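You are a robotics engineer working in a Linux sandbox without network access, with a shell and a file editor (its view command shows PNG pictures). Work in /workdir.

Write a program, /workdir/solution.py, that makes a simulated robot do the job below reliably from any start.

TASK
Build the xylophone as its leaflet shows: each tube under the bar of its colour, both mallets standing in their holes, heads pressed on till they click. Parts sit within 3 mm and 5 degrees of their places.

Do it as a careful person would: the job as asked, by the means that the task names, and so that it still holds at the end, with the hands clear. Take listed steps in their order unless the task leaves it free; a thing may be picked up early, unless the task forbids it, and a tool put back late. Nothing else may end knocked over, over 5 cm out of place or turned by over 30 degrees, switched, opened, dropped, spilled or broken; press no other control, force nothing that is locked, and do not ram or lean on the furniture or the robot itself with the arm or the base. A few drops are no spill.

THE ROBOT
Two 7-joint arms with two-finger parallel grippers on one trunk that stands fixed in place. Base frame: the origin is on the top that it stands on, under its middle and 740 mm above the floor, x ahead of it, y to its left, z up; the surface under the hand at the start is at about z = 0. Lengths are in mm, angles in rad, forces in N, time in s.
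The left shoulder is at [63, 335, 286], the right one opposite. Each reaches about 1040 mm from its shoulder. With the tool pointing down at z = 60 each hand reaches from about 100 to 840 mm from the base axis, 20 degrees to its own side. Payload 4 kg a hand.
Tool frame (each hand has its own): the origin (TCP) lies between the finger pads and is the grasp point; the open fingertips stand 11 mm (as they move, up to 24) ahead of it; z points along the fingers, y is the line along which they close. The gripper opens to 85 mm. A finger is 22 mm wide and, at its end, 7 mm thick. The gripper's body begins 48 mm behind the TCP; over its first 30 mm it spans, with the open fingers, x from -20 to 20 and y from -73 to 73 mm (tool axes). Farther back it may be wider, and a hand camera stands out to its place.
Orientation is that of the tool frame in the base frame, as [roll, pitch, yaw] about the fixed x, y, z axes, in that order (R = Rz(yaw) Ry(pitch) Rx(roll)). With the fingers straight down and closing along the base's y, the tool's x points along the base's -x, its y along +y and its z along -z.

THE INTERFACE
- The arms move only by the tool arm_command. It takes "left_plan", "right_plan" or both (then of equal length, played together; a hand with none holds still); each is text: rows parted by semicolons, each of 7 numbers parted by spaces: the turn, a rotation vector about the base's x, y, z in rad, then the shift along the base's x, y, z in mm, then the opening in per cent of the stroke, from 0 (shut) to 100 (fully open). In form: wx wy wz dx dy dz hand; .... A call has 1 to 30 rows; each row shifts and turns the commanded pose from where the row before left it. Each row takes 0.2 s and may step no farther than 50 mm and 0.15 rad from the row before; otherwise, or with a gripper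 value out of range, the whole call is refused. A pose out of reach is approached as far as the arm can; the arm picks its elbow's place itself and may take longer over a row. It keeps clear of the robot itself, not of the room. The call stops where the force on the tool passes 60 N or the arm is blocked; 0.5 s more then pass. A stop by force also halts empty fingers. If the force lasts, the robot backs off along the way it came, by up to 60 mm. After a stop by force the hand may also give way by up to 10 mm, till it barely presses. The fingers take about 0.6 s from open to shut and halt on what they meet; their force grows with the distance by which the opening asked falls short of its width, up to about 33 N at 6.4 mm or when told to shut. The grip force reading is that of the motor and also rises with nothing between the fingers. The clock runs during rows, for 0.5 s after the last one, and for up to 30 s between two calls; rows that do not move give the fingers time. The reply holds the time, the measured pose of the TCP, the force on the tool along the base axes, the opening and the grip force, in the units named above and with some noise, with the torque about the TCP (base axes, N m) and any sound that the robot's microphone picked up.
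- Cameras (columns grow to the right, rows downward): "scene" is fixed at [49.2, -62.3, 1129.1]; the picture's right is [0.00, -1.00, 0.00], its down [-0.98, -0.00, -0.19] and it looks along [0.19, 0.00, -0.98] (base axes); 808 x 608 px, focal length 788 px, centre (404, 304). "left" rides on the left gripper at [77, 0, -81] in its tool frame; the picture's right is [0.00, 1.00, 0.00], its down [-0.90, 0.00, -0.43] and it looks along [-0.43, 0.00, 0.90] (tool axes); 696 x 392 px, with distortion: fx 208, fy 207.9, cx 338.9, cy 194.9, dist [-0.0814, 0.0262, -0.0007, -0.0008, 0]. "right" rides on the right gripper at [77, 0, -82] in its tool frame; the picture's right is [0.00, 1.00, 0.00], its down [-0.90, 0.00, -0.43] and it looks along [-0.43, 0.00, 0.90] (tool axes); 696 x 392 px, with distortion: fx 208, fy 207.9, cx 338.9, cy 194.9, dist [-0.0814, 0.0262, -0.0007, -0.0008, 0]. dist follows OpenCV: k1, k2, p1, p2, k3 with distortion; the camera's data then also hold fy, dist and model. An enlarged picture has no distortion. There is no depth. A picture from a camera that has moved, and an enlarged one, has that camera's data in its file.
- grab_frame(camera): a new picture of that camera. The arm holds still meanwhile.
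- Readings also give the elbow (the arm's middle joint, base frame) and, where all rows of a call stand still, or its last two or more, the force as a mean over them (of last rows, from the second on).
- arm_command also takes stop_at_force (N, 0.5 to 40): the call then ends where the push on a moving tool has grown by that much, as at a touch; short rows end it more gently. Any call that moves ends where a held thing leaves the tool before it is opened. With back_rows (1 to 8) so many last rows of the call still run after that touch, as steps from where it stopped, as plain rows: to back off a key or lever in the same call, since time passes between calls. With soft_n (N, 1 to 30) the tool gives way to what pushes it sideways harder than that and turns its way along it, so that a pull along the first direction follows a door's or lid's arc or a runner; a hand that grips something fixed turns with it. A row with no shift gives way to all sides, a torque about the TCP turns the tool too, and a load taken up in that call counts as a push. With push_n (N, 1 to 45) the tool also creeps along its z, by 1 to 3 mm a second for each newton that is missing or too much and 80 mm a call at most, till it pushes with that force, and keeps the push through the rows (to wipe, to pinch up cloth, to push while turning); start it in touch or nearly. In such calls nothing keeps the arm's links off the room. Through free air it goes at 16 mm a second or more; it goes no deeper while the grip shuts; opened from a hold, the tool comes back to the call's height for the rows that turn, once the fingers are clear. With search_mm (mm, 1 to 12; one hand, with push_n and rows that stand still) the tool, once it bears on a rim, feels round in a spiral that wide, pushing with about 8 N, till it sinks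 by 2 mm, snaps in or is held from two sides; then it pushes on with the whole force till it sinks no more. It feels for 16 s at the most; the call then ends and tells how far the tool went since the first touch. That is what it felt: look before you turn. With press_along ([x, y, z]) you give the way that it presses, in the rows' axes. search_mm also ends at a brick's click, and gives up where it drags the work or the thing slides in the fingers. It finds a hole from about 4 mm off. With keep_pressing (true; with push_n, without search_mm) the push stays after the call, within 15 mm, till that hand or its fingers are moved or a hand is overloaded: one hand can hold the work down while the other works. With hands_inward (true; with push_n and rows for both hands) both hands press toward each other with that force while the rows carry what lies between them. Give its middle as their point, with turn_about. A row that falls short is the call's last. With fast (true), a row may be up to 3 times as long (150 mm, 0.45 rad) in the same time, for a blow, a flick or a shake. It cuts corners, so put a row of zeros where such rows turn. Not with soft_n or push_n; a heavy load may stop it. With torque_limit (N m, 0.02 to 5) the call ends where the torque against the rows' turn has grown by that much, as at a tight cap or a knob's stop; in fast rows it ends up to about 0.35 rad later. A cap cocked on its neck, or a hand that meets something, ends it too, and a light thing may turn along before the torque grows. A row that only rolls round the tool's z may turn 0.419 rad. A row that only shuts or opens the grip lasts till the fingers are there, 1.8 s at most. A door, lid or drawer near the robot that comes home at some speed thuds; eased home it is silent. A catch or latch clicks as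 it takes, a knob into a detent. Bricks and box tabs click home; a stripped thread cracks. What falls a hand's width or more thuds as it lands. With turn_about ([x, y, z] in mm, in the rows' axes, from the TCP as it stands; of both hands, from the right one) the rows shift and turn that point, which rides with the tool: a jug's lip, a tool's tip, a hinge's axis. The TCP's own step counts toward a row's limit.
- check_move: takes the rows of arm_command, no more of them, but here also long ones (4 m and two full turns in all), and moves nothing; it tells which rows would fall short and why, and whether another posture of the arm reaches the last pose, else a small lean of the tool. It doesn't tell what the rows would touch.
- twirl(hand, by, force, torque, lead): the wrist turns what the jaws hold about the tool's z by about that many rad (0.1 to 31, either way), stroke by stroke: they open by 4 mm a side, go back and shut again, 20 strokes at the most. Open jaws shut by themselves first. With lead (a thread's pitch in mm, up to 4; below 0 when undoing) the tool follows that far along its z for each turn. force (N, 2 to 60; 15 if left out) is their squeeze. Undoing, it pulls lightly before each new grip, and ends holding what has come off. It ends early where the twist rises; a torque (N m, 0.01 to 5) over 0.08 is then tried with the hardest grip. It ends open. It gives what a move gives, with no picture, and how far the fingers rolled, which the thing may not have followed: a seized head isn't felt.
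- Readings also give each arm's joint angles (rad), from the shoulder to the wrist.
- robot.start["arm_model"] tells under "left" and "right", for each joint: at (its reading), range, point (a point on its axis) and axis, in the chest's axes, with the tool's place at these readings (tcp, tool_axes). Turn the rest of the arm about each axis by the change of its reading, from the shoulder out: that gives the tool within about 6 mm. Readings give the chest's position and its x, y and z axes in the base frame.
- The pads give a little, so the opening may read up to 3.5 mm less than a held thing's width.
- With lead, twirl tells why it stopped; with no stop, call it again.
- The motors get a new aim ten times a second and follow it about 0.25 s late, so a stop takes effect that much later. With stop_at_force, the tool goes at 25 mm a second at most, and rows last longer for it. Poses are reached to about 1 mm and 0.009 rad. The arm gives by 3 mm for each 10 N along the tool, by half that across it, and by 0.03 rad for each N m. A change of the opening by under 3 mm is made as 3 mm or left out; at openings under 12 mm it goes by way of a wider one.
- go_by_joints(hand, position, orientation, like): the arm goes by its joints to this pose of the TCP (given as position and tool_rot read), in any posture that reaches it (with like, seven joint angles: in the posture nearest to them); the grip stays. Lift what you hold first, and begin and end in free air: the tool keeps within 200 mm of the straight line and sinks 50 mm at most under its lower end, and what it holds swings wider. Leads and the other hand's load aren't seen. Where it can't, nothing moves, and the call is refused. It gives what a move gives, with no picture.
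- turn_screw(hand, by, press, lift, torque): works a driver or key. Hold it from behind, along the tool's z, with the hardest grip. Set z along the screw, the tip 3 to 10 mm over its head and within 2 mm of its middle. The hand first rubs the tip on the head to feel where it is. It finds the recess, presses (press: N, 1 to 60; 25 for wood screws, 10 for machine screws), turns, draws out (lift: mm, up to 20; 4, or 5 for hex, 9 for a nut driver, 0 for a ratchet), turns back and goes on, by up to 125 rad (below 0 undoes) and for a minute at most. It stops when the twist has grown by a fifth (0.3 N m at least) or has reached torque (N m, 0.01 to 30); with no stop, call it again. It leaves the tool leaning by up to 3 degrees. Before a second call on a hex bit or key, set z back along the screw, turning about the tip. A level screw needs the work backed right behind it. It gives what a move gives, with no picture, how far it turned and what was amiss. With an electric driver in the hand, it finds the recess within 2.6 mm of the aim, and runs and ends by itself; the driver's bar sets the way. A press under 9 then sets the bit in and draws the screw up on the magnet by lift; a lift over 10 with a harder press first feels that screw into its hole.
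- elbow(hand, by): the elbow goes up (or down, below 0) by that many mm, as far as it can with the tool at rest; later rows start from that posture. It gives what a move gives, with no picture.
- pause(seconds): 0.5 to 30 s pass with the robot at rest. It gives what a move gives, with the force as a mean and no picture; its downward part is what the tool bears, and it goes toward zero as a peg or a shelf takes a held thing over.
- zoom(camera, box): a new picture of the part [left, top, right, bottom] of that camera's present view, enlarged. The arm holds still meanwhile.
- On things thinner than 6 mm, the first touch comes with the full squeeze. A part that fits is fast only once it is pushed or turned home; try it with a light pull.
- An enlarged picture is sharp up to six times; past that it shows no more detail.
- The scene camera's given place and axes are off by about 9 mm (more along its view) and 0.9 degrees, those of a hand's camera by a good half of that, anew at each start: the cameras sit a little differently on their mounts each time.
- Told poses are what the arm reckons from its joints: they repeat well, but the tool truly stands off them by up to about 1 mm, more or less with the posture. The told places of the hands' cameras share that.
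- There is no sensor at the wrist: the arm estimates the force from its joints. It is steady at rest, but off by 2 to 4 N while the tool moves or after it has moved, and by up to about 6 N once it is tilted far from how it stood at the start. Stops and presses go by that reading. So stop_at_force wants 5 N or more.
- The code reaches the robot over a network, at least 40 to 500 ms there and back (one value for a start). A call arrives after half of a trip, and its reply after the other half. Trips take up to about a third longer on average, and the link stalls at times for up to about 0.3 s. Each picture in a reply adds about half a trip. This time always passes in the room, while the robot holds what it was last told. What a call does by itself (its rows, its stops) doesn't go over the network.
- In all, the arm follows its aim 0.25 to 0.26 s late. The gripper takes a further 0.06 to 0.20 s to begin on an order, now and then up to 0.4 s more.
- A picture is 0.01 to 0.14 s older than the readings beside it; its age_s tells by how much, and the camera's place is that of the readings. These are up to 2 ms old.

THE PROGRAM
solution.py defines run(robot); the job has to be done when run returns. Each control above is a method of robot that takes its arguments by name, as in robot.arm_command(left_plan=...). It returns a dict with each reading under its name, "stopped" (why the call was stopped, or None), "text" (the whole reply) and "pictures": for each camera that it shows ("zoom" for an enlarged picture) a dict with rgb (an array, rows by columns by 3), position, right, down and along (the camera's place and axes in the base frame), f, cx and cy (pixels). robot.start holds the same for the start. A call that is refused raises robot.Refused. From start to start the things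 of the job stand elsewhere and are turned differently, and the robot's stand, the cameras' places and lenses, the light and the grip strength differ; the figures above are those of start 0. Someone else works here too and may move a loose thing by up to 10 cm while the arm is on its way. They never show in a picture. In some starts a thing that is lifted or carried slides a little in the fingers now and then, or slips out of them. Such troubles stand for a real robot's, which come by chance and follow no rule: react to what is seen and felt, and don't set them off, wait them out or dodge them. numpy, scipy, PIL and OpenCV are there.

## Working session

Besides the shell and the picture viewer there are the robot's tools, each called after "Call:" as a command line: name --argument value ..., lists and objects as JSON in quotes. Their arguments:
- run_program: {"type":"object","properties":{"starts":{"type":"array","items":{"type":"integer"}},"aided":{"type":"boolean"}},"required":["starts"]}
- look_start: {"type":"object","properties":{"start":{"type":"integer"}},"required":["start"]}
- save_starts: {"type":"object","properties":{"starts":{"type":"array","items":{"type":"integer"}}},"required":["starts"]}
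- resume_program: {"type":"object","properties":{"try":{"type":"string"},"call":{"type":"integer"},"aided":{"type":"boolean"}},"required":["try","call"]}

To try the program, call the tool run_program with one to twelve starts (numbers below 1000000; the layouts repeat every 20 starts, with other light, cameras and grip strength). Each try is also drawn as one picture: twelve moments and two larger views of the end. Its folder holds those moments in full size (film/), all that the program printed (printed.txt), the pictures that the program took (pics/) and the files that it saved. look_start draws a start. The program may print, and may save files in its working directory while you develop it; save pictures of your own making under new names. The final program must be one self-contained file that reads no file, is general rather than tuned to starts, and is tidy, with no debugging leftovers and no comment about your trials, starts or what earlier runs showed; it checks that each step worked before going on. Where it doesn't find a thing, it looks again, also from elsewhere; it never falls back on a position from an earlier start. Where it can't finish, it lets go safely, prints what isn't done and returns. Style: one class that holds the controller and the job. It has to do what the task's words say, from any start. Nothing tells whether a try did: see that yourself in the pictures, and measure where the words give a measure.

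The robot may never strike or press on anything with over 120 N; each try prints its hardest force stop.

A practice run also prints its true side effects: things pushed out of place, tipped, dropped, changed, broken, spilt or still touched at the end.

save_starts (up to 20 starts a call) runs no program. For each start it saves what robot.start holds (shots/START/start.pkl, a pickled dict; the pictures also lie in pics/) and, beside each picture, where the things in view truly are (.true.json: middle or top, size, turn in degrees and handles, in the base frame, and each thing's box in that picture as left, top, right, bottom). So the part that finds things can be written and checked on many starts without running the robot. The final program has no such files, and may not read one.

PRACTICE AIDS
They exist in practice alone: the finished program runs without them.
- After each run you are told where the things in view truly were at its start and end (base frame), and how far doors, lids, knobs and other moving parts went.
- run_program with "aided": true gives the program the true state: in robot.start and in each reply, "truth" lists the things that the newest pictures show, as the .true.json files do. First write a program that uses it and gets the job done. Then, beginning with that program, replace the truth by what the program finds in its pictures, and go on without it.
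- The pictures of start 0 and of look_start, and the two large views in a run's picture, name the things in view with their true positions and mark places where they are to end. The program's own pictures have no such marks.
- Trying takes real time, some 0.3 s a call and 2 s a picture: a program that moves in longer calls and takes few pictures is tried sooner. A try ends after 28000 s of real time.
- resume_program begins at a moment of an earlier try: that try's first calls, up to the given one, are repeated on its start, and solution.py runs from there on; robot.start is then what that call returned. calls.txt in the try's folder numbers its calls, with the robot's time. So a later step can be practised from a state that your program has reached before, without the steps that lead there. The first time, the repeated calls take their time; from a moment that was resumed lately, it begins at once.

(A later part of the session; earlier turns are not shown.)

```bash
cd /workdir && cat src/f_job.py
```

```text
# ---------------------------------------------------------------- the job

SURE = 0.72          # agreement from which a thing counts as seen
MARGINS = (2, 5, 9)  # room round other things for which grips are checked
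OVERVIEW = 120.0     # height over a grip from which its surroundings are looked at
GUARD = 8.0          # force at which a careful move ends
ATTEMPTS = 7
ENTRY = 5.0          # depth from which a part has found its seat's mouth
PECKS = ((0, 0), (2, 0), (-2, 0), (4, 0), (-4, 0), (0, 1.5), (0, -1.5))


class XylophoneBuilder:
    """Drives the two arms, keeps what is known of the table, and builds the xylophone."""

    def __init__(self, robot):
        self.robot, self.state = robot, dict(robot.start)
        self.arms = {hand: read_arm(robot.start, hand) for hand in HANDS}
        self.lenses = {hand: read_lens(robot.start["pictures"][hand], self.tool(hand))
                       for hand in HANDS}
        self.aims = {hand: self.tool(hand) for hand in HANDS}
        self.openings = dict.fromkeys(HANDS, STROKE)
        self.hand = HANDS[0]
        self.steps = kit()
        self.parts = [part for step in self.steps for part in step]
        self.frame = self.leaflet = self.rest = self.held = None

    # ------------------------------------------------------------ moving

    def reading(self, name):
        return np.array(self.state[f"{self.hand}_{name}"])

    def tool(self, hand=None):
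        hand = hand or self.hand
        turn = Rotation.from_euler("xyz", self.state[f"{hand}_tool_rot"]).as_rotvec()
        return pose(self.state[f"{hand}_position"], turn)

    def play(self, poses, stride=46.0, **options):
        """Lead the working hand through poses; False if something stopped it."""
        rows = plan_rows([self.aims[self.hand], *poses], self.openings[self.hand], stride)
        for first in range(0, len(rows), 30):
            plan = {f"{self.hand}_plan": "; ".join(rows[first:first + 30])}
            self.state.update(self.robot.arm_command(**plan, **options))
            self.aims[self.hand] = self.tool()
            self.check_hold()
            if self.state["stopped"]:
                return False
        lag = difference(poses[-1], self.tool())
        if "push_n" not in options:
            self.aims[self.hand] = nudged(poses[-1], lag * (0.3 if np.linalg.norm(lag[3:]) < 6 else 1))
        return np.linalg.norm(lag[3:]) < (2.5 if options else 6) and np.linalg.norm(lag[:3]) < 0.05

    def check_hold(self):
        if self.held and not -4 < self.reading("finger_gap") - self.held.part.model.width < 5:
            part, self.held = self.held.part, None
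            part.pose = None
            raise RuntimeError(f"the {part.model.name} slipped out")

    def move(self, *poses, stride=46.0):
        """Go through poses in free air."""
        if not self.play([*poses, poses[-1]], stride):
            raise RuntimeError(f"the {self.hand} hand did not get there")

    def feel(self, *poses, stride=5.0, force=GUARD):
        """Go slowly through poses; False if the hand touched something on the way."""
        return self.play(poses, stride, stop_at_force=force)

    def settle(self, target, point, tolerance=0.7):
        """Go to a nearby pose and correct until a point that rides with the tool is in place."""
        for _ in range(4):
            self.move(target, stride=20)
            if np.linalg.norm((apply(target, point) - apply(self.tool(), point))[:2]) < tolerance:
                return

    def set_opening(self, gap):
        self.openings[self.hand] = gap
        self.play([self.aims[self.hand]])

    def go_by_joints(self, target):
        angles = posture(self.arms[self.hand], target)
        self.state.update(self.robot.go_by_joints(
            hand=self.hand, position=target[:3, 3].tolist(),
            orientation=Rotation.from_matrix(target[:3, :3]).as_euler("xyz").tolist(),
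            like=None if angles is None else angles.tolist()))
        self.aims[self.hand] = target
        self.check_hold()

    def travel(self, target):
        """Go to a far pose, over everything that stands on the way."""
        arm = self.arms[self.hand]
        angles = posture(arm, target)
        if angles is None:
            raise RuntimeError(f"out of the {self.hand} hand's reach")
        wrist_turn = (self.reading("joint angles")[6] - angles[6]) * arm.axes[0, 2]
        way = sweep(arm.points[1], self.tool(), target, wrist_turn)
        body = hand_points(round(max(float(self.reading("finger_gap")), self.openings[self.hand])))
        if self.held:
            solids = placed_solids(self.held.part.model, inverse(self.held.grip))
            body = np.vstack([body, skin(solids, 12)])
        heights = np.maximum(self.heights(MARGINS[-1], wall=False), 90)
        way = [pose((min(0, self.wall() - apply(tool, body)[:, 0].max()), 0, 0)) @ tool for tool in way]
        lifts = [max(0, 25 - headroom(heights, apply(tool, body))) for tool in way]
        way = [raised(tool, lift) for tool, lift in zip(way, maximum_filter1d(lifts, 3))]
        plan = "; ".join(plan_rows([self.tool(), *way, target], STROKE, stride=1e3, turn=3))
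        if f"{self.hand} hand would fall short" in self.robot.check_move(**{f"{self.hand}_plan": plan}):
            top = max(tool[2, 3] for tool in way) + 60
            self.move(raised(self.tool(), top - self.tool()[2, 3]))
            self.go_by_joints(raised(target, top - target[2, 3]))
            way = []
        self.move(*way, target)

    def parking(self):
        side = np.sign(self.arms[self.hand].points[1, 1])
        return downward((150, side * 650, 400), side * 1.3)

    def use(self, hand):
        """Make a hand the working one, with the other out of its way."""
        if hand != self.hand:
            self.travel(self.parking())
            self.hand = hand

    # ------------------------------------------------------------ what stands where

    def wall(self):
        if self.leaflet is None:
            return 1000.0
        return apply(self.leaflet, LEAFLET.solids[0].points)[:, 0].max() + 10

    def heights(self, margin=0, without=None, loose=True, wall=True):
        """The height map of all that is known, but for one part and the one in the hand."""
        solids = [lathe((40, 0), (40, 345), count=12)]
        solids += [lathe((56, 0), (56, 345), count=16) + arm.points[0] * (1, 1, 0)
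                   for arm in self.arms.values()]
        if wall:
            solids.append(block((self.wall(), 1050), (-1200, 1000), (0, 1000)))
        if self.leaflet is not None:
            solids += [apply(self.leaflet, step) for step in LEAFLET_STEPS]
        for model, placed in ((FRAME, self.frame), (REST, self.rest)):
            if placed is not None and (loose or model is FRAME):
                solids += placed_solids(model, placed)
        for part in self.parts:
            carried = self.held and part is self.held.part
            if part.pose is not None and part is not without and not carried and (loose or part.seated):
                solids += placed_solids(part.model, part.pose)
        return height_map(solids, margin)

    def seat(self, part):
        return self.frame @ part.seat

    def shift_frame(self, frame):
        for part in self.parts:
            if part.seated:
                part.pose = frame @ inverse(self.frame) @ part.pose
        self.frame = frame

    # ------------------------------------------------------------ looking

    def photo(self, points):
        """An enlarged picture of the working hand's camera that shows these points."""
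        lens = self.lenses[self.hand]
        reply = self.robot.zoom(camera=self.hand, box=zoom_box(lens, self.tool(), points))
        return make_view(reply["pictures"]["zoom"], lens, float(self.reading("finger_gap")))

    def survey(self, shift=(0, 0, 0)):
        """Pictures of the whole table, from both hands."""
        views = []
        for hand in sorted(HANDS, key=lambda hand: hand != self.hand):
            self.use(hand)
            self.set_opening(STROKE)
            outer, inner = (380, 60) if hand == "left" else (-620, -280)
            for x, y, pitch in ((330, outer, -12), (400, outer, 15), (400, inner, 15), (330, inner, -12)):
                self.travel(downward(np.add((x, y, 390), shift), 0, pitch * DEG))
                views.append(self.photo(apply(self.tool(), block((-140, 260), (-380, 380), (400,)))))
        return views

    def find_frame(self, views):
        """Find the frame by its rings; False if no picture shows it."""
        best, known = (0.6, None), self.frame
        for view in views:
            tried = []
            for guess in frame_guesses(view):
                if any(np.abs(guess - other).max() < 12 and guess[:2, 0] @ other[:2, 0] > 0.99
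                       for other in tried):
                    continue
                tried.append(guess)
                self.shift_frame(guess)
                heights = self.heights(loose=False, wall=False)
                frame = fit([view], FRAME, guess, (0.01, 0.01, 0.1, 15, 15, 8), 10, heights)
                score, share = agreement(view, FRAME, frame, heights)
                if share > 0.25:
                    best = max(best, (score, frame), key=lambda found: found[0])
        if best[1] is not None or known is not None:
            self.shift_frame(known if best[1] is None else levelled(best[1]))
        else:
            self.frame = None
        return best[1] is not None

    def find_leaflet(self, views):
        heights = height_map(placed_solids(FRAME, self.frame))
        foot = pose(self.frame[:3, 3])
        views = [view for view in views if contour(view, LEAFLET, foot @ pose((140, 0, 0))).share > 0.15]
        found = [fit(views, LEAFLET, foot @ pose((x, y, 0)), (1e-4, 1e-4, 0.1, 50, 50, 0.1), 40, heights)
                 for x in (110, 150, 190) for y in (-60, 0, 60)]
        self.leaflet = max(found, key=lambda leaflet: sum(
            np.prod(agreement(view, LEAFLET, leaflet, heights)) for view in views))

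    def find_parts(self, views):
        """Take up the places of all the loose parts that the pictures show, and list those."""
        heights = self.heights(loose=False, wall=False)
        waiting = [part for part in self.parts if not part.seated]
        models = {part.model.name: part.model for part in waiting}.values()
        found = [(score, share, model, placed) for model in models for view in views
                 for score, share, placed in sightings(view, model, heights)
                 if share > (0.85 if model.kind == "stick" else 0.55)]
        seen = []
        for score, _, model, placed in sorted(found, key=lambda item: -item[0] * min(item[1], 0.9)):
            def distance(part):
                if part.pose is None:
                    return 150
                return np.linalg.norm((middle_of(part.model, part.pose) - middle_of(model, placed))[:2])

            twins = [part for part in waiting if part.model is model]
            if not twins or any(distance(part) < 20 for part in seen):
                continue
            part = min(twins, key=distance)
            if score > (SURE if part.pose is None else SURE - 0.1 if distance(part) < 12 else SURE + 0.1):
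                part.pose = placed
                waiting = [other for other in waiting if other is not part]
                seen.append(part)
        self.find_rest()
        return seen

    def find_rest(self):
        """The rest lies under the two sticks as long as they lie side by side."""
        sticks = [part.pose for part in self.steps[2] if part.pose is not None and not part.seated]
        if len(sticks) == 2 and sticks[0][:3, 2] @ sticks[1][:3, 2] > 0.99:
            first, second = (apply(stick, (0, 0, STICK_LENGTH / 2)) for stick in sticks)
            x, y, _ = sticks[0][:3, 2] + sticks[1][:3, 2]
            if abs(np.linalg.norm(first - second) - 48) < 6:
                self.rest = pose((first + second) / 2 * (1, 1, 0), np.arctan2(y, x) * UP)

    def lookouts(self, point, distance, yaws):
        """For each yaw that allows it, a tool pose from which the camera looks down at a point."""
        arm, lens = self.arms[self.hand], self.lenses[self.hand]
        maps = [self.heights(25)]
        x, y, _ = point - arm.points[1]
        for yaw in np.arctan2(y, x) + np.array(yaws):
            options = []
            for lean, side in [(0, 0), *product((0.35, 0.7), np.arange(0, 360, 45) * DEG)]:
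                tool = pose(point, lean * np.array([np.cos(side), np.sin(side), 0])) @ downward((0, 0, 0), yaw)
                tool = tool @ pose(-lens.mount[:3, 3] - distance * unit(np.array([-0.15, 0, 1])))
                options.append(Record(tool=tool, cost=lean + crowding(maps, tool, [STROKE])))
            best = cheapest(arm, options, 0)
            if best:
                yield best.tool

    def calibrate(self):
        """Find how the working hand's camera sits on its mount, from three views of the frame."""
        lens, views, frames = self.lenses[self.hand], [], []
        top = apply(self.frame, block((-75, 75), (-145, 145), (PLATE_TOP,)))
        for tool in list(self.lookouts(top.mean(axis=0), 260, (-1.3, 0.1, 1.5))):
            self.travel(tool)
            view = self.photo(top)
            frame = self.frame
            for reach in (16, 4):
                frame = fit([view], FRAME, frame, (0.04, 0.04, 0.04, 12, 12, 12), reach)
            if agreement(view, FRAME, frame)[0] > SURE:
                views.append(view)
                frames.append(frame)
        if len(views) > 1:
            lens.correction, error = mount_correction(views, frames)
            lens.sure = error < 1.5
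            views[-1].camera = views[-1].told @ lens.correction
            self.follow_frame(views[-1], reach=16)

    def past_load(self, view):
        """The view without what the part in the hand hides."""
        if not self.held:
            return view
        return masked(view, placed_solids(self.held.part.model, view.tool @ inverse(self.held.grip)))

    def follow_frame(self, view, reach=4):
        """Bring the frame's place up to date; False if the picture does not bear it out."""
        view, heights = self.past_load(view), self.heights(wall=False)
        frame = fit([view], FRAME, self.frame, (1e-4, 1e-4, 0.002 * reach, reach, reach, 0.1), reach, heights)
        if agreement(view, FRAME, frame, heights)[0] < 0.5:
            return False
        self.shift_frame(frame)
        return True

    def look_around(self):
        views = self.survey()
        for lens in self.lenses.values():
            lens.cast = colour_cast([view for view in views if view.lens is lens])
        if not self.find_frame(views):
            raise RuntimeError("the frame is not in sight")
        self.find_leaflet(views)
        for hand in sorted(HANDS, key=lambda hand: hand != self.hand):
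            self.use(hand)
            self.calibrate()
        for view in views:
            view.camera = view.told @ view.lens.correction
        self.find_leaflet(views)
        self.find_parts(views)

    # ------------------------------------------------------------ planning

    def ways_to_take(self, part, grip, maps):
        options = []
        for spin in spins(part.model):
            tool = part.pose @ spin @ grip.pose
            if tool[2, 2] < -0.45 and abs(tool[2, 1]) < 0.14:
                width = part.model.width
                cost, gap = min((crowding(maps, tool, [width + extra, width]) + price, width + extra)
                                for extra, price in ((20, 0), (12, 0.3), (7, 0.9)))
                cost += sum(3.0 for other in part.failures
                            if np.linalg.norm(difference(tool, other)[:3]) < 0.3)
                options.append(Record(tool=tool, gap=gap, cost=cost))
        return options

    def ways_to_seat(self, part, grip, maps):
        options = []
        width = part.model.width
        for spin in spins(part.model):
            tool = self.seat(part) @ spin @ grip
            cost, drop = min((crowding(maps, raised(tool, drop), [width + 6, width]) + 0.12 * drop, drop)
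                             for drop in DROPS[part.model.kind])
            options.append(Record(tool=tool, spin=spin, drop=drop, cost=cost))
        return options

    def plan(self, part):
        """The cheapest hand and grip with which a part can be both taken and seated, or None."""
        maps = [self.heights(margin, without=part) for margin in MARGINS]
        best = None
        for grip in grips(part.model):
            if best and grip.cost >= best.cost:
                break
            takes = self.ways_to_take(part, grip, maps)
            if all(np.isinf(option.cost) for option in takes):
                continue
            seatings = self.ways_to_seat(part, grip.pose, maps)
            for hand in HANDS:
                take = self.lenses[hand].sure and cheapest(self.arms[hand], takes, OVERVIEW)
                seating = take and cheapest(self.arms[hand], seatings, part.depth + 60)
                if seating:
                    cost = grip.cost + take.cost + seating.cost + 1.0 * (hand != self.hand)
                    if not best or cost < best.cost:
                        best = Record(hand=hand, take=take, seating=seating, cost=cost)
        return best

    # ------------------------------------------------------------ taking and seating

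    def confirm(self, part):
        """Measure a resting part's place anew from close by."""
        view = self.photo(np.vstack(placed_solids(part.model, part.pose)))
        heights = self.heights(without=part, loose=False, wall=False)
        placed = fit([view], part.model, part.pose, (1e-4, 1e-4, 0.03, 3, 3, 0.05), 4, heights,
                     pose(middle_of(part.model, part.pose)))
        if agreement(view, part.model, placed, heights)[0] < 0.55:
            raise RuntimeError(f"the {part.model.name} has been moved")
        part.pose = placed

    def take(self, part):
        """Pick a part up, with a look at it from above, from close by and before the fingers shut."""
        plan = self.plan(part)
        if not plan:
            raise RuntimeError(f"no grip on the {part.model.name}")
        self.use(plan.hand)
        self.openings[self.hand] = STROKE
        self.travel(raised(plan.take.tool, OVERVIEW))
        overview = self.photo(circle(120, middle_of(part.model, part.pose)))
        if not any(part is seen for seen in self.find_parts([overview])):
            part.pose = None
            raise RuntimeError(f"the {part.model.name} is not where it was")
        plan = self.plan(part)
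        if not plan or plan.hand != self.hand:
            raise RuntimeError(f"the {part.model.name} has been moved")
        grip = inverse(part.pose) @ plan.take.tool
        self.openings[self.hand] = plan.take.gap
        if np.abs(difference(raised(plan.take.tool, OVERVIEW), self.tool()) / ([0.2] * 3 + [15] * 3)).max() > 1:
            self.travel(raised(plan.take.tool, OVERVIEW))
        self.move(raised(plan.take.tool, OVERVIEW), raised(plan.take.tool, 30), stride=30)
        try:
            self.confirm(part)
            tool = part.pose @ grip
            if not self.feel(raised(tool, 20), tool):
                part.failures.append(tool)
                raise RuntimeError(f"the fingers touched something beside the {part.model.name}")
            self.confirm(part)
            self.set_opening(0)
            self.held = Record(part=part, grip=centred(part.model, inverse(part.pose) @ self.tool()))
            self.check_hold()
        except RuntimeError:
            self.set_opening(plan.take.gap)
            self.move(raised(self.tool(), 60), stride=20)
            raise
        self.move(raised(self.tool(), 40), stride=15)

    def measure_grip(self, view):
        """Find how the part sits between the fingers, in case it has slid."""
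        model = self.held.part.model
        axes = view.tool @ pose((0, 0, finger_tip(model.width) - 6))
        guess = view.tool @ inverse(self.held.grip)
        firm = fit([view], model, guess, (0.01, 1e-4, 0.01, 0.02, 0.7, 0.02), 2, axes=axes)
        slid = fit([view], model, guess, (0.01, 0.06, 0.01, 2, 0.7, 2), 8, axes=axes)
        scores = [agreement(view, model, placed)[0] for placed in (firm, slid)]
        if max(scores) < 0.35:
            raise RuntimeError(f"the {model.name} is not seen between the fingers")
        has_slid = scores[1] > scores[0] + (0.08 if model.kind in ("tube", "head") else -0.02)
        self.held.grip = inverse(slid if has_slid else firm) @ view.tool

    def aim(self, part, spin):
        """Look at the held part and its seat: the tool's poses at the seat's mouth and in the seat."""
        placed = self.tool() @ inverse(self.held.grip)
        view = self.photo(np.vstack([placed_solids(part.model, placed)[0], circle(15, placed[:3, 3]),
                                     circle(35, self.seat(part)[:3, 3] + part.depth * UP)]))
        self.measure_grip(view)
        if not self.follow_frame(view):
            raise RuntimeError("the frame has been moved")
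        home = self.seat(part) @ spin @ self.held.grip
        lean = self.follow_stick(part.base, view) if part.base else np.zeros(3)
        return pose(lean + part.depth * UP) @ home, home

    def follow_stick(self, stick, view):
        """How far the tip of a standing stick leans out of the upright."""
        heights, upright = self.heights(without=stick, wall=False), self.seat(stick)
        stick.pose = fit([self.past_load(view)], stick.model, stick.pose, (0.02, 0.02, 1e-4, 0.3, 0.3, 0.1),
                         4, heights, pose(apply(upright, (0, 0, HOLE_DEPTH / 2))))
        return apply(stick.pose, (0, 0, STICK_LENGTH)) - apply(upright, (0, 0, STICK_LENGTH))

    def enter(self, part, mouth):
        """Feel for the seat's mouth, along the line that the camera judges worst."""
        foot = inverse(self.held.grip)[:3, 3]
        across = unit(mouth[:3, 1] * (1, 1, 0))
        for along, aside in PECKS:
            over = pose(along * np.cross(across, UP) + aside * across) @ mouth
            self.settle(raised(over, 4), foot)
            self.feel(raised(over, -ENTRY - 2), stride=2)
            if self.tool()[2, 3] < mouth[2, 3] - ENTRY:
                return True
            self.move(raised(self.tool(), 6), stride=10)
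        return False

    def insert(self, part):
        """Carry the held part to its seat and lower it in."""
        maps = [self.heights(margin) for margin in MARGINS]
        options = self.ways_to_seat(part, self.held.grip, maps)
        seating = cheapest(self.arms[self.hand], options, part.depth + 60)
        if not seating:
            raise RuntimeError(f"no room to seat the {part.model.name}")
        self.travel(raised(seating.tool, part.depth + 55))
        mouth, home = self.aim(part, seating.spin)
        for _ in range(2):
            self.move(raised(mouth, 30 if part.base else 18), stride=20)
            mouth, home = self.aim(part, seating.spin)
            if self.enter(part, mouth):
                break
        else:
            raise RuntimeError(f"the {part.model.name} does not go in")
        if part.base:
            self.play([self.aims[self.hand]] * 15, push_n=28, press_along=[0, 0, -1])
        else:
            self.feel(raised(self.aims[self.hand], home[2, 3] + seating.drop + 0.5 - self.tool()[2, 3]))
        self.held = None
        self.set_opening(part.model.width + 6)
        part.pose, part.seated = self.seat(part), True
        self.move(raised(self.tool(), 25), stride=10)
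        self.move(raised(self.tool(), 70), stride=30)

    def check_seat(self, part):
        view = self.photo(np.vstack([circle(70, middle_of(part.model, part.pose)),
                                     *placed_solids(part.model, part.pose)]))
        self.follow_frame(view)
        heights = self.heights(without=part, wall=False)
        placed = fit([view], part.model, part.pose, (0.02, 0.02, 0.02, 2, 2, 3), 4, heights,
                     pose(middle_of(part.model, part.pose)))
        return agreement(view, part.model, placed, heights), difference(part.pose, placed)

    def install(self, part):
        self.take(part)
        self.insert(part)
        self.check_seat(part)

    def build(self):
        for self.hand in HANDS:
            x, y, _ = self.reading("position")
            self.move(pose((min(x, 420), y, 410) - self.reading("position")) @ self.tool())
        for self.hand in HANDS:
            self.go_by_joints(self.parking())
        self.hand = HANDS[0]
        self.look_around()
        for step in self.steps:
            for part in step:
                for _ in range(3):
                    try:
                        self.install(part)
                        break
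                    except RuntimeError as error:
                        print(error)
                        if self.held:
                            return
                        if part.pose is None:
                            self.find_parts(self.survey())
                        if part.pose is None:
                            break
        self.travel(self.parking())


def run(robot):
    XylophoneBuilder(robot).build()
```

```bash
cd /workdir && cat src/c_vision.py src/d_map.py src/d_search.py src/e_paths.py
```

```text
# ---------------------------------------------------------------- pictures

TABLE_TINT = (0.13, 0.25)

# Each colour is a region in r = log(R/G), y = log(G/B) and the log of the relative
# brightness v; its terms are all positive inside the region.
COLOUR_RULES = {
    "red": lambda r, y, v: (r - 0.45, 0.1 + 0.35 * r - y, y + 0.2),
    "orange": lambda r, y, v: (r - 0.42, r - 0.22 - 0.4 * y, y - 0.1 - 0.35 * r),
    "yellow": lambda r, y, v: (y - 0.35 - r, r + 0.1, y - 0.52),
    "green": lambda r, y, v: (-0.1 - r, y),
    "blue": lambda r, y, v: (0.1 - r, -0.22 - y),
    "rosewood": lambda r, y, v: (r - y + 0.02, r - 0.06, y + 0.25, (0.1 - v) / 3),
    "beech": lambda r, y, v: (r - 0.23, y - 0.6 * r, 0.35 + r - y),
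    "black": lambda r, y, v: (0.14 - r, r + 0.3, 0.16 - y, y + 0.35, (-0.3 - v) / 3),
    "white": lambda r, y, v: (0.2 - 0.5 * r - y, 0.16 - r, r + 0.15, y + 0.2, (v + 0.8) / 3),
}


def tints(image):
    logs = np.log(cv2.GaussianBlur(image, (0, 0), 1.0) + 6)
    return logs[..., 0] - logs[..., 1], logs[..., 1] - logs[..., 2], logs.mean(axis=2)


def colour_cast(views):
    """How far a camera shifts the tints, judged by the commonest one: the table's."""
    samples = np.hstack([np.reshape(tints(view.image[::4, ::4])[:2], (2, -1)) for view in views]).T
    mode = np.median(samples, axis=0)
    for radius in (0.15, 0.1, 0.06, 0.06):
        mode = np.median(samples[np.linalg.norm(samples - mode, axis=1) < radius], axis=0)
    return mode - TABLE_TINT


def make_view(picture, lens, gap):
    """A picture with its camera's corrected pose and a mask of what the fingers leave free."""
    told = pose_from_axes(picture["position"], picture["right"], picture["down"], picture["along"])
    view = Record(image=cv2.GaussianBlur(picture["rgb"].astype(np.float32), (0, 0), 0.7),
                  told=told, camera=told @ lens.correction, tool=told @ inverse(lens.mount),
                  focal=picture["f"], middle=np.array([picture["cx"], picture["cy"]]) - 0.5,
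                  lens=lens, likeness={})
    view.free = np.zeros(view.image.shape[:2], np.float32)
    view.free[3:-3, 3:-3] = 1
    return masked(view, [apply(view.tool, points) for points in finger_solids(round(gap)) + HAND_BODY[:1]])


def masked(view, solids):
    """The view without what these solids hide."""
    free = view.free.copy()
    for points in solids:
        hull = cv2.convexHull(project(view, points).astype(np.int32))
        cv2.fillConvexPoly(free, hull, 0)
        cv2.polylines(free, [hull], True, 0, int(view.focal / 40))
    return Record(**{**vars(view), "free": free})


def project(view, points):
    seen = (points - view.camera[:3, 3]) @ view.camera[:3, :3]
    return view.focal * seen[..., :2] / np.maximum(seen[..., 2:], 5) + view.middle


def on_level(view, pixels, height):
    """Where the rays through these pixels meet a level plane."""
    rays = np.insert((pixels - view.middle) / view.focal, 2, 1, axis=-1) @ view.camera[:3, :3].T
    eye = view.camera[:3, 3]
    return eye + rays * (height - eye[2]) / np.minimum(rays[..., 2:], -0.05)


def sample(image, pixels):
    grid = np.atleast_3d(pixels.T).T.astype(np.float32) if pixels.ndim == 2 else pixels
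    values = cv2.remap(image, grid.astype(np.float32), None, cv2.INTER_LINEAR)
    return values.reshape(pixels.shape[:-1] + image.shape[2:])


def likeness(view, colour):
    """For each pixel, from 0 to 1, how well it has a colour."""
    if colour not in view.likeness:
        r, y, v = tints(view.image)
        v = v - np.percentile(v[::4, ::4], 65)
        if colour == "dark":
            values = -v / 1.4
        else:
            terms = COLOUR_RULES[colour](r - view.lens.cast[0], y - view.lens.cast[1], v)
            values = 0.5 + 0.5 * np.tanh(np.min(terms, axis=0) / 0.07)
        view.likeness[colour] = values.astype(np.float32)
    return view.likeness[colour]


def contour(view, model, placed, heights=None):
    """Points on the model's edges that a view should show, with outward normals in pixels."""
    drawn = [part for part in model.solids if model.kind != "frame" or part.colour]
    shapes = [project(view, apply(placed, part.points)).astype(np.float32) for part in drawn]
    orders = [cv2.convexHull(shape, returnPoints=False).ravel() for shape in shapes]
    loops = [(part.points[order], part.colour, 1, part) for part, order in zip(drawn, orders)]
    for part in model.marks:
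        if cv2.contourArea(project(view, apply(placed, part.points)).astype(np.float32), True) < 0:
            loops.append((part.points, part.colour, 1 if part.outside else -1, None))
    found = []
    for loop, (corners, colour, sense, owner) in enumerate(loops):
        corners = np.vstack([corners, corners[:1]])
        steps = np.diff(project(view, apply(placed, corners)), axis=0)
        run = np.r_[0, np.cumsum(np.linalg.norm(steps, axis=1) + 1e-6)]
        count = int(np.clip(run[-1] / 6, 12, 160))
        at = np.interp((np.arange(count) + 0.5) * run[-1] / count, run, np.arange(len(run)))
        edge = at.astype(int)
        points = corners[edge] + (at - edge)[:, None] * (corners[edge + 1] - corners[edge])
        pixels = project(view, apply(placed, points))
        kept = np.ones(count, bool)
        for part, shape, order in zip(drawn, shapes, orders):
            if owner is not None and part is not owner:
                kept &= ~within(shape[order], pixels)
        normals = sense * unit(steps[edge][:, ::-1] * (1, -1) + 1e-9)
        weights = np.full(count, (0.5 if not colour else 1 if owner else 1.5) / np.sqrt(count))
        columns = points, pixels, normals, np.full(count, colour or ""), weights, np.full(count, loop)
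        found.append([column[kept] for column in columns])
    points, pixels, normals, colours, weights, loops = map(np.concatenate, zip(*found))
    shown = sample(view.free, pixels) > 0.99
    if heights is not None:
        shown &= in_sight(heights, apply(placed, points), view.camera[:3, 3])
    return Record(points=points[shown], pixels=pixels[shown], normals=normals[shown],
                  colours=colours[shown], weights=weights[shown], loops=loops[shown],
                  share=weights[shown].sum() / weights.sum())


def within(polygon, pixels):
    sides = np.roll(polygon, -1, axis=0) - polygon
    offsets = pixels[:, None] - polygon
    left = sides[:, 0] * offsets[..., 1] - sides[:, 1] * offsets[..., 0]
    return (left > -1.5 * np.linalg.norm(sides, axis=1)).all(axis=1)


def across(edges, offsets):
    return edges.pixels[:, None] + edges.normals[:, None] * np.asarray(offsets)[:, None]


def colour_profiles(view, edges, offsets):
    """For each edge point, the likeness of its own colour along its normal."""
    lines = across(edges, offsets)
    profiles = np.zeros(lines.shape[:2])
    for colour in set(edges.colours) - {""}:
        own = edges.colours == colour
        profiles[own] = sample(likeness(view, colour), lines[own])
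    return profiles


def find_edges(view, edges, reach, by_colour=False, by_contrast=True):
    """For each edge point, the offset in pixels of the picture's edge, and its strength."""
    offsets = np.linspace(-reach, reach, 2 * int(max(reach / 1.2, 6)) + 1)
    inner, outer = (sample(view.image, across(edges, offsets + side)) for side in (-1, 1))
    steps = np.linalg.norm(inner - outer, axis=2) / (np.linalg.norm(inner + outer, axis=2) + 150)
    steps *= 33 * by_contrast
    if by_colour:
        inner, outer = (colour_profiles(view, edges, offsets + side) for side in (-2, 2))
        steps = np.where(edges.colours[:, None] == "", steps, 2 * (inner - outer))
    steps *= sample(view.free, across(edges, offsets))
    best = np.argmax(steps * np.exp(-0.5 * (offsets / reach) ** 2), axis=1).clip(1, len(offsets) - 2)
    before, peak, after = (steps[np.arange(len(best)), best + k] for k in (-1, 0, 1))
    bend = np.minimum(before - 2 * peak + after, -1e-6)
    gaps = offsets[best] + np.clip(0.5 * (before - after) / bend, -1, 1) * (offsets[1] - offsets[0])
    return gaps, np.clip(peak - 0.25, 0, 1) * (np.abs(gaps) < 0.95 * reach)


def fit(views, model, guess, spread, reach, heights=None, axes=None):
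    """The pose at which a model's edges lie on those of the pictures.

    The guess may be off by `spread`: three turns and three shifts in the frame `axes`.
    Edges are sought up to `reach` mm from it, first by colour and at last by contrast.
    """
    axes = pose(guess[:3, 3]) if axes is None else axes
    spread, state = np.asarray(spread, float), np.zeros(6)
    rest = inverse(axes) @ guess
    scales = [view.focal / np.linalg.norm(guess[:3, 3] - view.camera[:3, 3]) for view in views]
    stages = [reach, reach, reach / 2, reach / 4, 0, 0]
    for stage in stages:
        placed = axes @ pose(state[3:], state[:3]) @ rest
        slopes, swells, gaps, weights = [], [], [], []
        for view, scale in zip(views, scales):
            edges = contour(view, model, placed, heights)
            if len(edges.points) < 8:
                continue
            width = max(stage * scale, 4) if stage else max(0.8 * scale, 3)
            gap, strength = find_edges(view, edges, width, by_colour=stage > 0, by_contrast=stage < 3)
            moved = [project(view, apply(axes @ pose(s[3:], s[:3]) @ rest, edges.points))
                     for s in state + 1e-4 * np.eye(6)]
            slopes.append(((moved - edges.pixels) * edges.normals).sum(axis=2).T / 1e-4 / width)
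            swells.append((edges.loops[:, None] == np.unique(edges.loops)) * (0.5 + 0.15 * scale) / width)
            gaps.append(gap / width)
            weights.append(strength)
        if not gaps:
            break
        slopes = np.hstack([np.vstack(slopes) * spread, block_diag(*swells)])
        gaps, weights, step = np.hstack(gaps), np.hstack(weights), np.zeros(slopes.shape[1])
        pull = np.r_[state / spread, step[6:]]
        for tolerance in (1, 0.5, 0.3, 0.2):
            trust = 3 * weights / (1 + ((gaps - slopes @ step) / tolerance) ** 2)
            step = np.linalg.solve((slopes.T * trust) @ slopes + np.eye(len(step)),
                                   (slopes.T * trust) @ gaps - pull)
        state = state + step[:6] * spread
    return axes @ pose(state[3:], state[:3]) @ rest


def agreement(view, model, placed, heights=None):
    """How well a picture bears out a pose (0 to 1), and what share of the edges it can show."""
    edges = contour(view, model, placed, heights)
    if len(edges.points) < 12:
        return 0.0, 0.0
    depth = max(2.5, 1.2 * view.focal / np.linalg.norm(placed[:3, 3] - view.camera[:3, 3]))
    inside, outside = colour_profiles(view, edges, (-depth, depth)).T
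    gap, strength = find_edges(view, edges, depth + 1)
    sharp = strength * (np.abs(gap) < 0.7 * depth)
    step = np.clip((inside - outside) / 0.45, -1, 1)
    support = np.where(edges.colours == "", sharp, 0.6 * step + 0.4 * sharp * (step > -0.2))
    return float(np.average(support, weights=edges.weights)), edges.share


# ---------------------------------------------------------------- the height map

MAP_CORNER = np.array([-350.0, -1200.0])
MAP_SHAPE = (2200, 1400)


def height_map(solids, margin=0):
    """The height of the highest solid over each square millimetre, widened by a margin."""
    heights = np.zeros(MAP_SHAPE, np.float32)
    for points in sorted(solids, key=lambda points: points[:, 2].max()):
        hull = cv2.convexHull(np.round(points[:, :2] - MAP_CORNER).astype(np.int32))
        top = float(points[:, 2].max())
        cv2.fillConvexPoly(heights, hull, top)
        if margin:
            cv2.polylines(heights, [hull], True, top, 2 * margin)
    return heights


def height_under(heights, points):
    cells = np.round(points[..., :2] - MAP_CORNER).astype(int)
    return heights[cells[..., 1].clip(0, MAP_SHAPE[0] - 1), cells[..., 0].clip(0, MAP_SHAPE[1] - 1)]


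def headroom(heights, points):
    return float((points[:, 2] - height_under(heights, points)).min())


def in_sight(heights, points, eye):
    rays = points[:, None] + unit(eye - points)[:, None] * np.geomspace(4, 220, 40)[:, None]
    return (rays[..., 2] > height_under(heights, rays) - 1).all(axis=1)


# ---------------------------------------------------------------- finding things

LEVEL = (1e-4, 1e-4, 0.3, 25, 25, 0.2)


def blobs(view, colour, area, height):
    """The middles, on a level plane, of the patches of a colour whose area is in a range."""
    middles = []
    for threshold in (0.4, 0.85):
        mask = ((likeness(view, colour) > threshold) & (view.free > 0)).astype(np.uint8)
        _, _, sizes, pixels = cv2.connectedComponentsWithStats(mask)
        for size, pixel in zip(sizes[1:, cv2.CC_STAT_AREA], pixels[1:]):
            middle = on_level(view, pixel, height)
            depth = (middle - view.camera[:3, 3]) @ view.camera[:3, 2]
            if (area[0] < size * (depth / view.focal) ** 2 < area[1]
                    and all(np.linalg.norm(middle - other) > 5 for other in middles)):
                middles.append(middle)
    return middles


def frame_guesses(view):
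    """Frame poses at which two coloured patches are rings, or the dots of bars over them."""
    for height in (PLATE_TOP, RAIL_TOP + BAR_THICKNESS):
        patches = [(place, middle) for colour, place in zip(NOTES, RING_PLACES)
                   for middle in blobs(view, colour, (70, 1100), height)]
        for (first, start), (second, end) in product(patches, patches):
            if first > second + 50 and abs(np.linalg.norm(start - end) / (first - second) - 1) < 0.08:
                along = unit(start - end)
                yield pose_from_axes((start - first * along) * (1, 1, 0), np.cross(along, UP), along, UP)


def resting_ways(model):
    """How a part may rest: its pose with the middle of a patch at the origin, and that patch."""
    def way(point, height, turn, colour, area, spread=LEVEL):
        return Record(pose=pose(height * UP, turn) @ pose(-np.array(point, float)), height=height,
                      colour=colour, area=area, spread=spread)

    if model.kind == "bar":
        return [way((0, 0, BAR_THICKNESS), BAR_THICKNESS, (0, 0, 0), model.colour, (60, 400))]
    if model.kind == "stick":
        return [way((0, 0, HANDLE_LENGTH / 2), 19, (0, 90 * DEG, 0), "black", (350, 1400))]
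    top = (0, 0, model.height)
    colour = "dark" if model.kind == "tube" else "white"
    return [way(top, model.height, (0, 0, 0), colour, (200, 900), (1e-4, 1e-4, 1e-4, 25, 25, 0.2))]


def cover(view, model, placed):
    """How well a part's main solid and its coloured marks are filled with their colours."""
    fills = []
    for part in [model.solids[0], *(mark for mark in model.marks if mark.colour == model.colour)]:
        middle = part.points.mean(axis=0)
        core = np.vstack([middle + share * (part.points - middle) for share in (0.3, 0.55, 0.8)])
        pixels = project(view, apply(placed, core))
        fills.append(np.average(sample(likeness(view, part.colour or model.colour), pixels),
                                weights=sample(view.free, pixels) + 1e-3))
    return float(min(fills))


def sightings(view, model, heights):
    """The poses at which a picture may show a part, each with how well it does."""
    found = []
    for way in resting_ways(model):
        for middle in blobs(view, way.colour, way.area, way.height):
            if middle[0] < -60 or not in_sight(heights, middle[None], view.camera[:3, 3])[0]:
                continue
            options = [pose(middle * (1, 1, 0), yaw * UP) for yaw in np.arange(0, 180, 7.5) * DEG]
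            best = max(options if way.spread[2] > 0.01 else options[:1],
                       key=lambda option: cover(view, model, option @ way.pose))
            if cover(view, model, best @ way.pose) < 0.3:
                continue
            for turn in (0, np.pi) if model.kind == "stick" else (0,):
                placed = fit([view], model, best @ pose(turn=turn * UP) @ way.pose, way.spread, 10,
                             heights, pose(middle))
                score, share = agreement(view, model, placed, heights)
                found.append((score * min(1, cover(view, model, placed) / 0.65), share, placed))
    return found


# ---------------------------------------------------------------- ways

def tilt_and_spin(tool):
    """A tool pose's orientation as a spin about the vertical, followed by a tilt."""
    axis = np.cross(-UP, tool[:3, 2])
    tilt = axis / np.sinc(np.arccos(np.clip(-tool[2, 2], -1, 1)) / np.pi)
    upright = pose(turn=-tilt) @ tool
    return tilt, np.arctan2(upright[1, 0], upright[0, 0])


def sweep(shoulder, start, end, wrist_turn):
    """Poses from start to end that keep off the shoulder, the last joint turning as given."""
    wrists = [apply(tool, (0, 0, -150)) - shoulder for tool in (start, end)]
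    (first_tilt, first_spin), (last_tilt, last_spin) = tilt_and_spin(start), tilt_and_spin(end)
    swing = np.linalg.norm([*(last_tilt - first_tilt), wrist_turn])
    count = int(min(max(np.linalg.norm(wrists[1] - wrists[0]) / 40, swing / 0.26), 24)) + 1
    line = np.linspace(*wrists, count + 1)
    radii = np.linalg.norm(line[:, :2], axis=1, keepdims=True)
    line[:, :2] *= np.maximum(1, min(radii[0], radii[-1], 320) / radii)
    headings = np.unwrap(np.arctan2(line[:, 1], line[:, 0]))
    twist = last_spin - first_spin - (headings[-1] - headings[0])
    twist -= 2 * np.pi * np.round((twist + wrist_turn) / (2 * np.pi))
    spins = first_spin + headings - headings[0] + np.linspace(0, twist, count + 1)
    tilts = np.linspace(first_tilt, last_tilt, count + 1)
    return [pose(shoulder + wrist, tilt) @ downward((0, 0, 0), spin) @ pose((0, 0, 150))
            for wrist, tilt, spin in zip(line, tilts, spins)]


def plan_rows(poses, gap, stride=46.0, turn=0.14):
    """The rows of an arm plan that leads through these poses in steps no longer than given."""
    rows = []
    for start, end in zip(poses, poses[1:]):
        step = difference(start, end)
        count = int(max(np.linalg.norm(step[:3]) / turn, np.linalg.norm(step[3:]) / stride)) + 1
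        numbers = np.r_[step / count, np.clip(100 * gap / STROKE, 0, 100)]
        rows += [" ".join(f"{number:.5f}" for number in numbers)] * count
    return rows


def zoom_box(lens, tool, points):
    """The box in a hand camera's picture that holds these points."""
    seen = apply(inverse(tool @ lens.mount @ lens.correction), points)
    slopes = seen[:, :2] / np.maximum(seen[:, 2:], 0.5 * np.linalg.norm(seen, axis=1)[:, None])
    squares = (slopes ** 2).sum(axis=1, keepdims=True)
    pixels = lens.middle + lens.focal * slopes * (1 + lens.bend[0] * squares
                                                  + lens.bend[1] * squares ** 2)
    low, high = pixels.min(axis=0), pixels.max(axis=0)
    half = lens.size / 2 * np.clip(((high - low) / lens.size).max(), 0.18, 0.6)
    middle = np.clip((low + high) / 2, half + 2, lens.size - half - 2)
    return np.r_[middle - half, middle + half].astype(int).tolist()


def read_lens(picture, tool):
    camera = pose_from_axes(*(picture[key] for key in ("position", "right", "down", "along")))
    return Record(mount=inverse(tool) @ camera, correction=np.eye(4), cast=(0, 0), sure=False,
                  focal=picture["f"], middle=np.array([picture["cx"], picture["cy"]]),
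                  bend=picture["dist"], size=np.array(picture["rgb"].shape[1::-1]))


def mount_correction(views, frames):
    """The camera's offset on its mount that makes one level frame of those seen in the views."""
    points = np.vstack([part.points[::6] for part in FRAME.marks])
    targets = [project(view, apply(frame, points)) for view, frame in zip(views, frames)]
    shown = [sample(view.free, pixels) > 0.5 for view, pixels in zip(views, targets)]

    def errors(state):
        world = apply(pose((*state[6:8], 0), state[8] * UP) @ levelled(frames[0]), points)
        gaps = []
        for view, target, kept in zip(views, targets, shown):
            trial = Record(camera=view.told @ pose(state[3:6], state[:3]), focal=view.focal,
                           middle=view.middle)
            scale = np.linalg.norm(world.mean(axis=0) - view.told[:3, 3]) / view.focal
            gaps.append((project(trial, world) - target)[kept].ravel() * scale / np.sqrt(kept.sum()))
        return np.r_[np.concatenate(gaps), 10 * state[:3], 0.02 * state[3:6]]

    result = least_squares(errors, np.zeros(9), x_scale="jac")
    return pose(result.x[3:6], result.x[:3]), np.sqrt(2 * result.cost / len(views))


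def levelled(frame):
    return pose(frame[:3, 3] * (1, 1, 0), np.arctan2(frame[1, 0], frame[0, 0]) * UP)


# ---------------------------------------------------------------- grips

def grips(model):
    """The ways to hold a part, best first: the tool's pose in the part's frame and its cost."""
    if model.kind == "bar":
        ways = [((x, 0, 3 + 6 * np.cos(pitch * DEG) + PAD_HALF_WIDTH * abs(np.sin(pitch * DEG))),
                 6, pitch, abs(x) / 70 + abs(pitch) / 50 + (pitch > 0) * pitch / 50)
                for x in (0, 30, -30, 55, -55, 72, -72) for pitch in (0, -20, 20, -40, 40, -55, 55)]
    elif model.kind == "stick":
        ways = [((0, 0, z), 5, pitch, abs(z - 105) / 30 + abs(pitch + 45) / 20)
                for z in (105, 95, 115) for pitch in (-45, -55, -35, -65, -75, -90)]
    else:
        bite = 7.0 if model.kind == "tube" else 9.0
        ways = [((0, 0, model.height - 5), bite, pitch, abs(pitch) / 40 + (pitch > 0) * pitch / 20)
                for pitch in (0, -12, 12, -25, 25, -40, 40, -55)]
    tip = finger_tip(model.width)
    found = [Record(pose=downward(point, 0, pitch * DEG) @ pose((0, 0, bite - tip)), cost=cost)
             for point, bite, pitch, cost in ways]
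    return sorted(found, key=lambda grip: grip.cost)


def spins(model):
    """The turns about its own z axis that leave a part as it is."""
    return [pose(turn=angle * DEG * UP) for angle in range(0, 360, 180 if model.kind == "bar" else 15)]


def crowding(maps, tool, gaps):
    """What it costs to have the hand at a pose, by how near it comes to other things."""
    points = apply(tool, np.vstack([hand_points(round(gaps[0]))]
                                   + [finger_points(round(gap)) for gap in gaps[1:]]))
    points = points[points[:, 2] < 360]
    for heights, cost in zip(maps, (np.inf, 1.5, 0.5)):
        if headroom(heights, points) < 0.8:
            return cost
    return 0.0


def strain(arm, tool):
    """What it costs an arm to have its tool at a pose, by its reach and the turn of its wrist."""
    x, y, z = apply(tool, (0, 0, -310)) - arm.points[1]
    twist = np.angle(np.exp(1j * (tilt_and_spin(tool)[1] - np.arctan2(y, x))))
    reach = np.linalg.norm((x, y, z))
    return 0.08 * twist ** 2 + (max(reach - 600, 360 - reach, 0) / 100) ** 2


def cheapest(arm, options, height):
    """Of the options for a tool pose, the cheapest that the arm reaches, also higher up."""
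    costs = [option.cost + strain(arm, option.tool) for option in options]
    for index in np.argsort(costs)[:14]:
        tool = options[index].tool
        if np.isfinite(costs[index]) and all(
                posture(arm, raised(tool, lift)) is not None for lift in (0, height)):
            return Record(**{**vars(options[index]), "cost": costs[index]})
    return None


DROPS = {"tube": (0, 4, 9, 15), "bar": (0, 3, 6), "stick": (0, 8), "head": (0,)}


def centred(model, grip):
    """A grip as it is once the closing pads have squared the part up between them."""
    part = inverse(grip)
    if model.kind == "bar":
        wrong, right = part[:3, 1], np.array([0, np.sign(part[1, 1]), 0])
    else:
        wrong, right = part[:3, 2], unit(part[:3, 2] * (1, 0, 1))
    axis = part[:3, 0 if model.kind == "bar" else 2]
    held = part[:3, 3] + axis * ((np.array([0, 0, 18]) - part[:3, 3]) @ axis)
    return inverse(nudged(part, np.r_[np.cross(wrong, right), 0, -held[1], 0], held))
```

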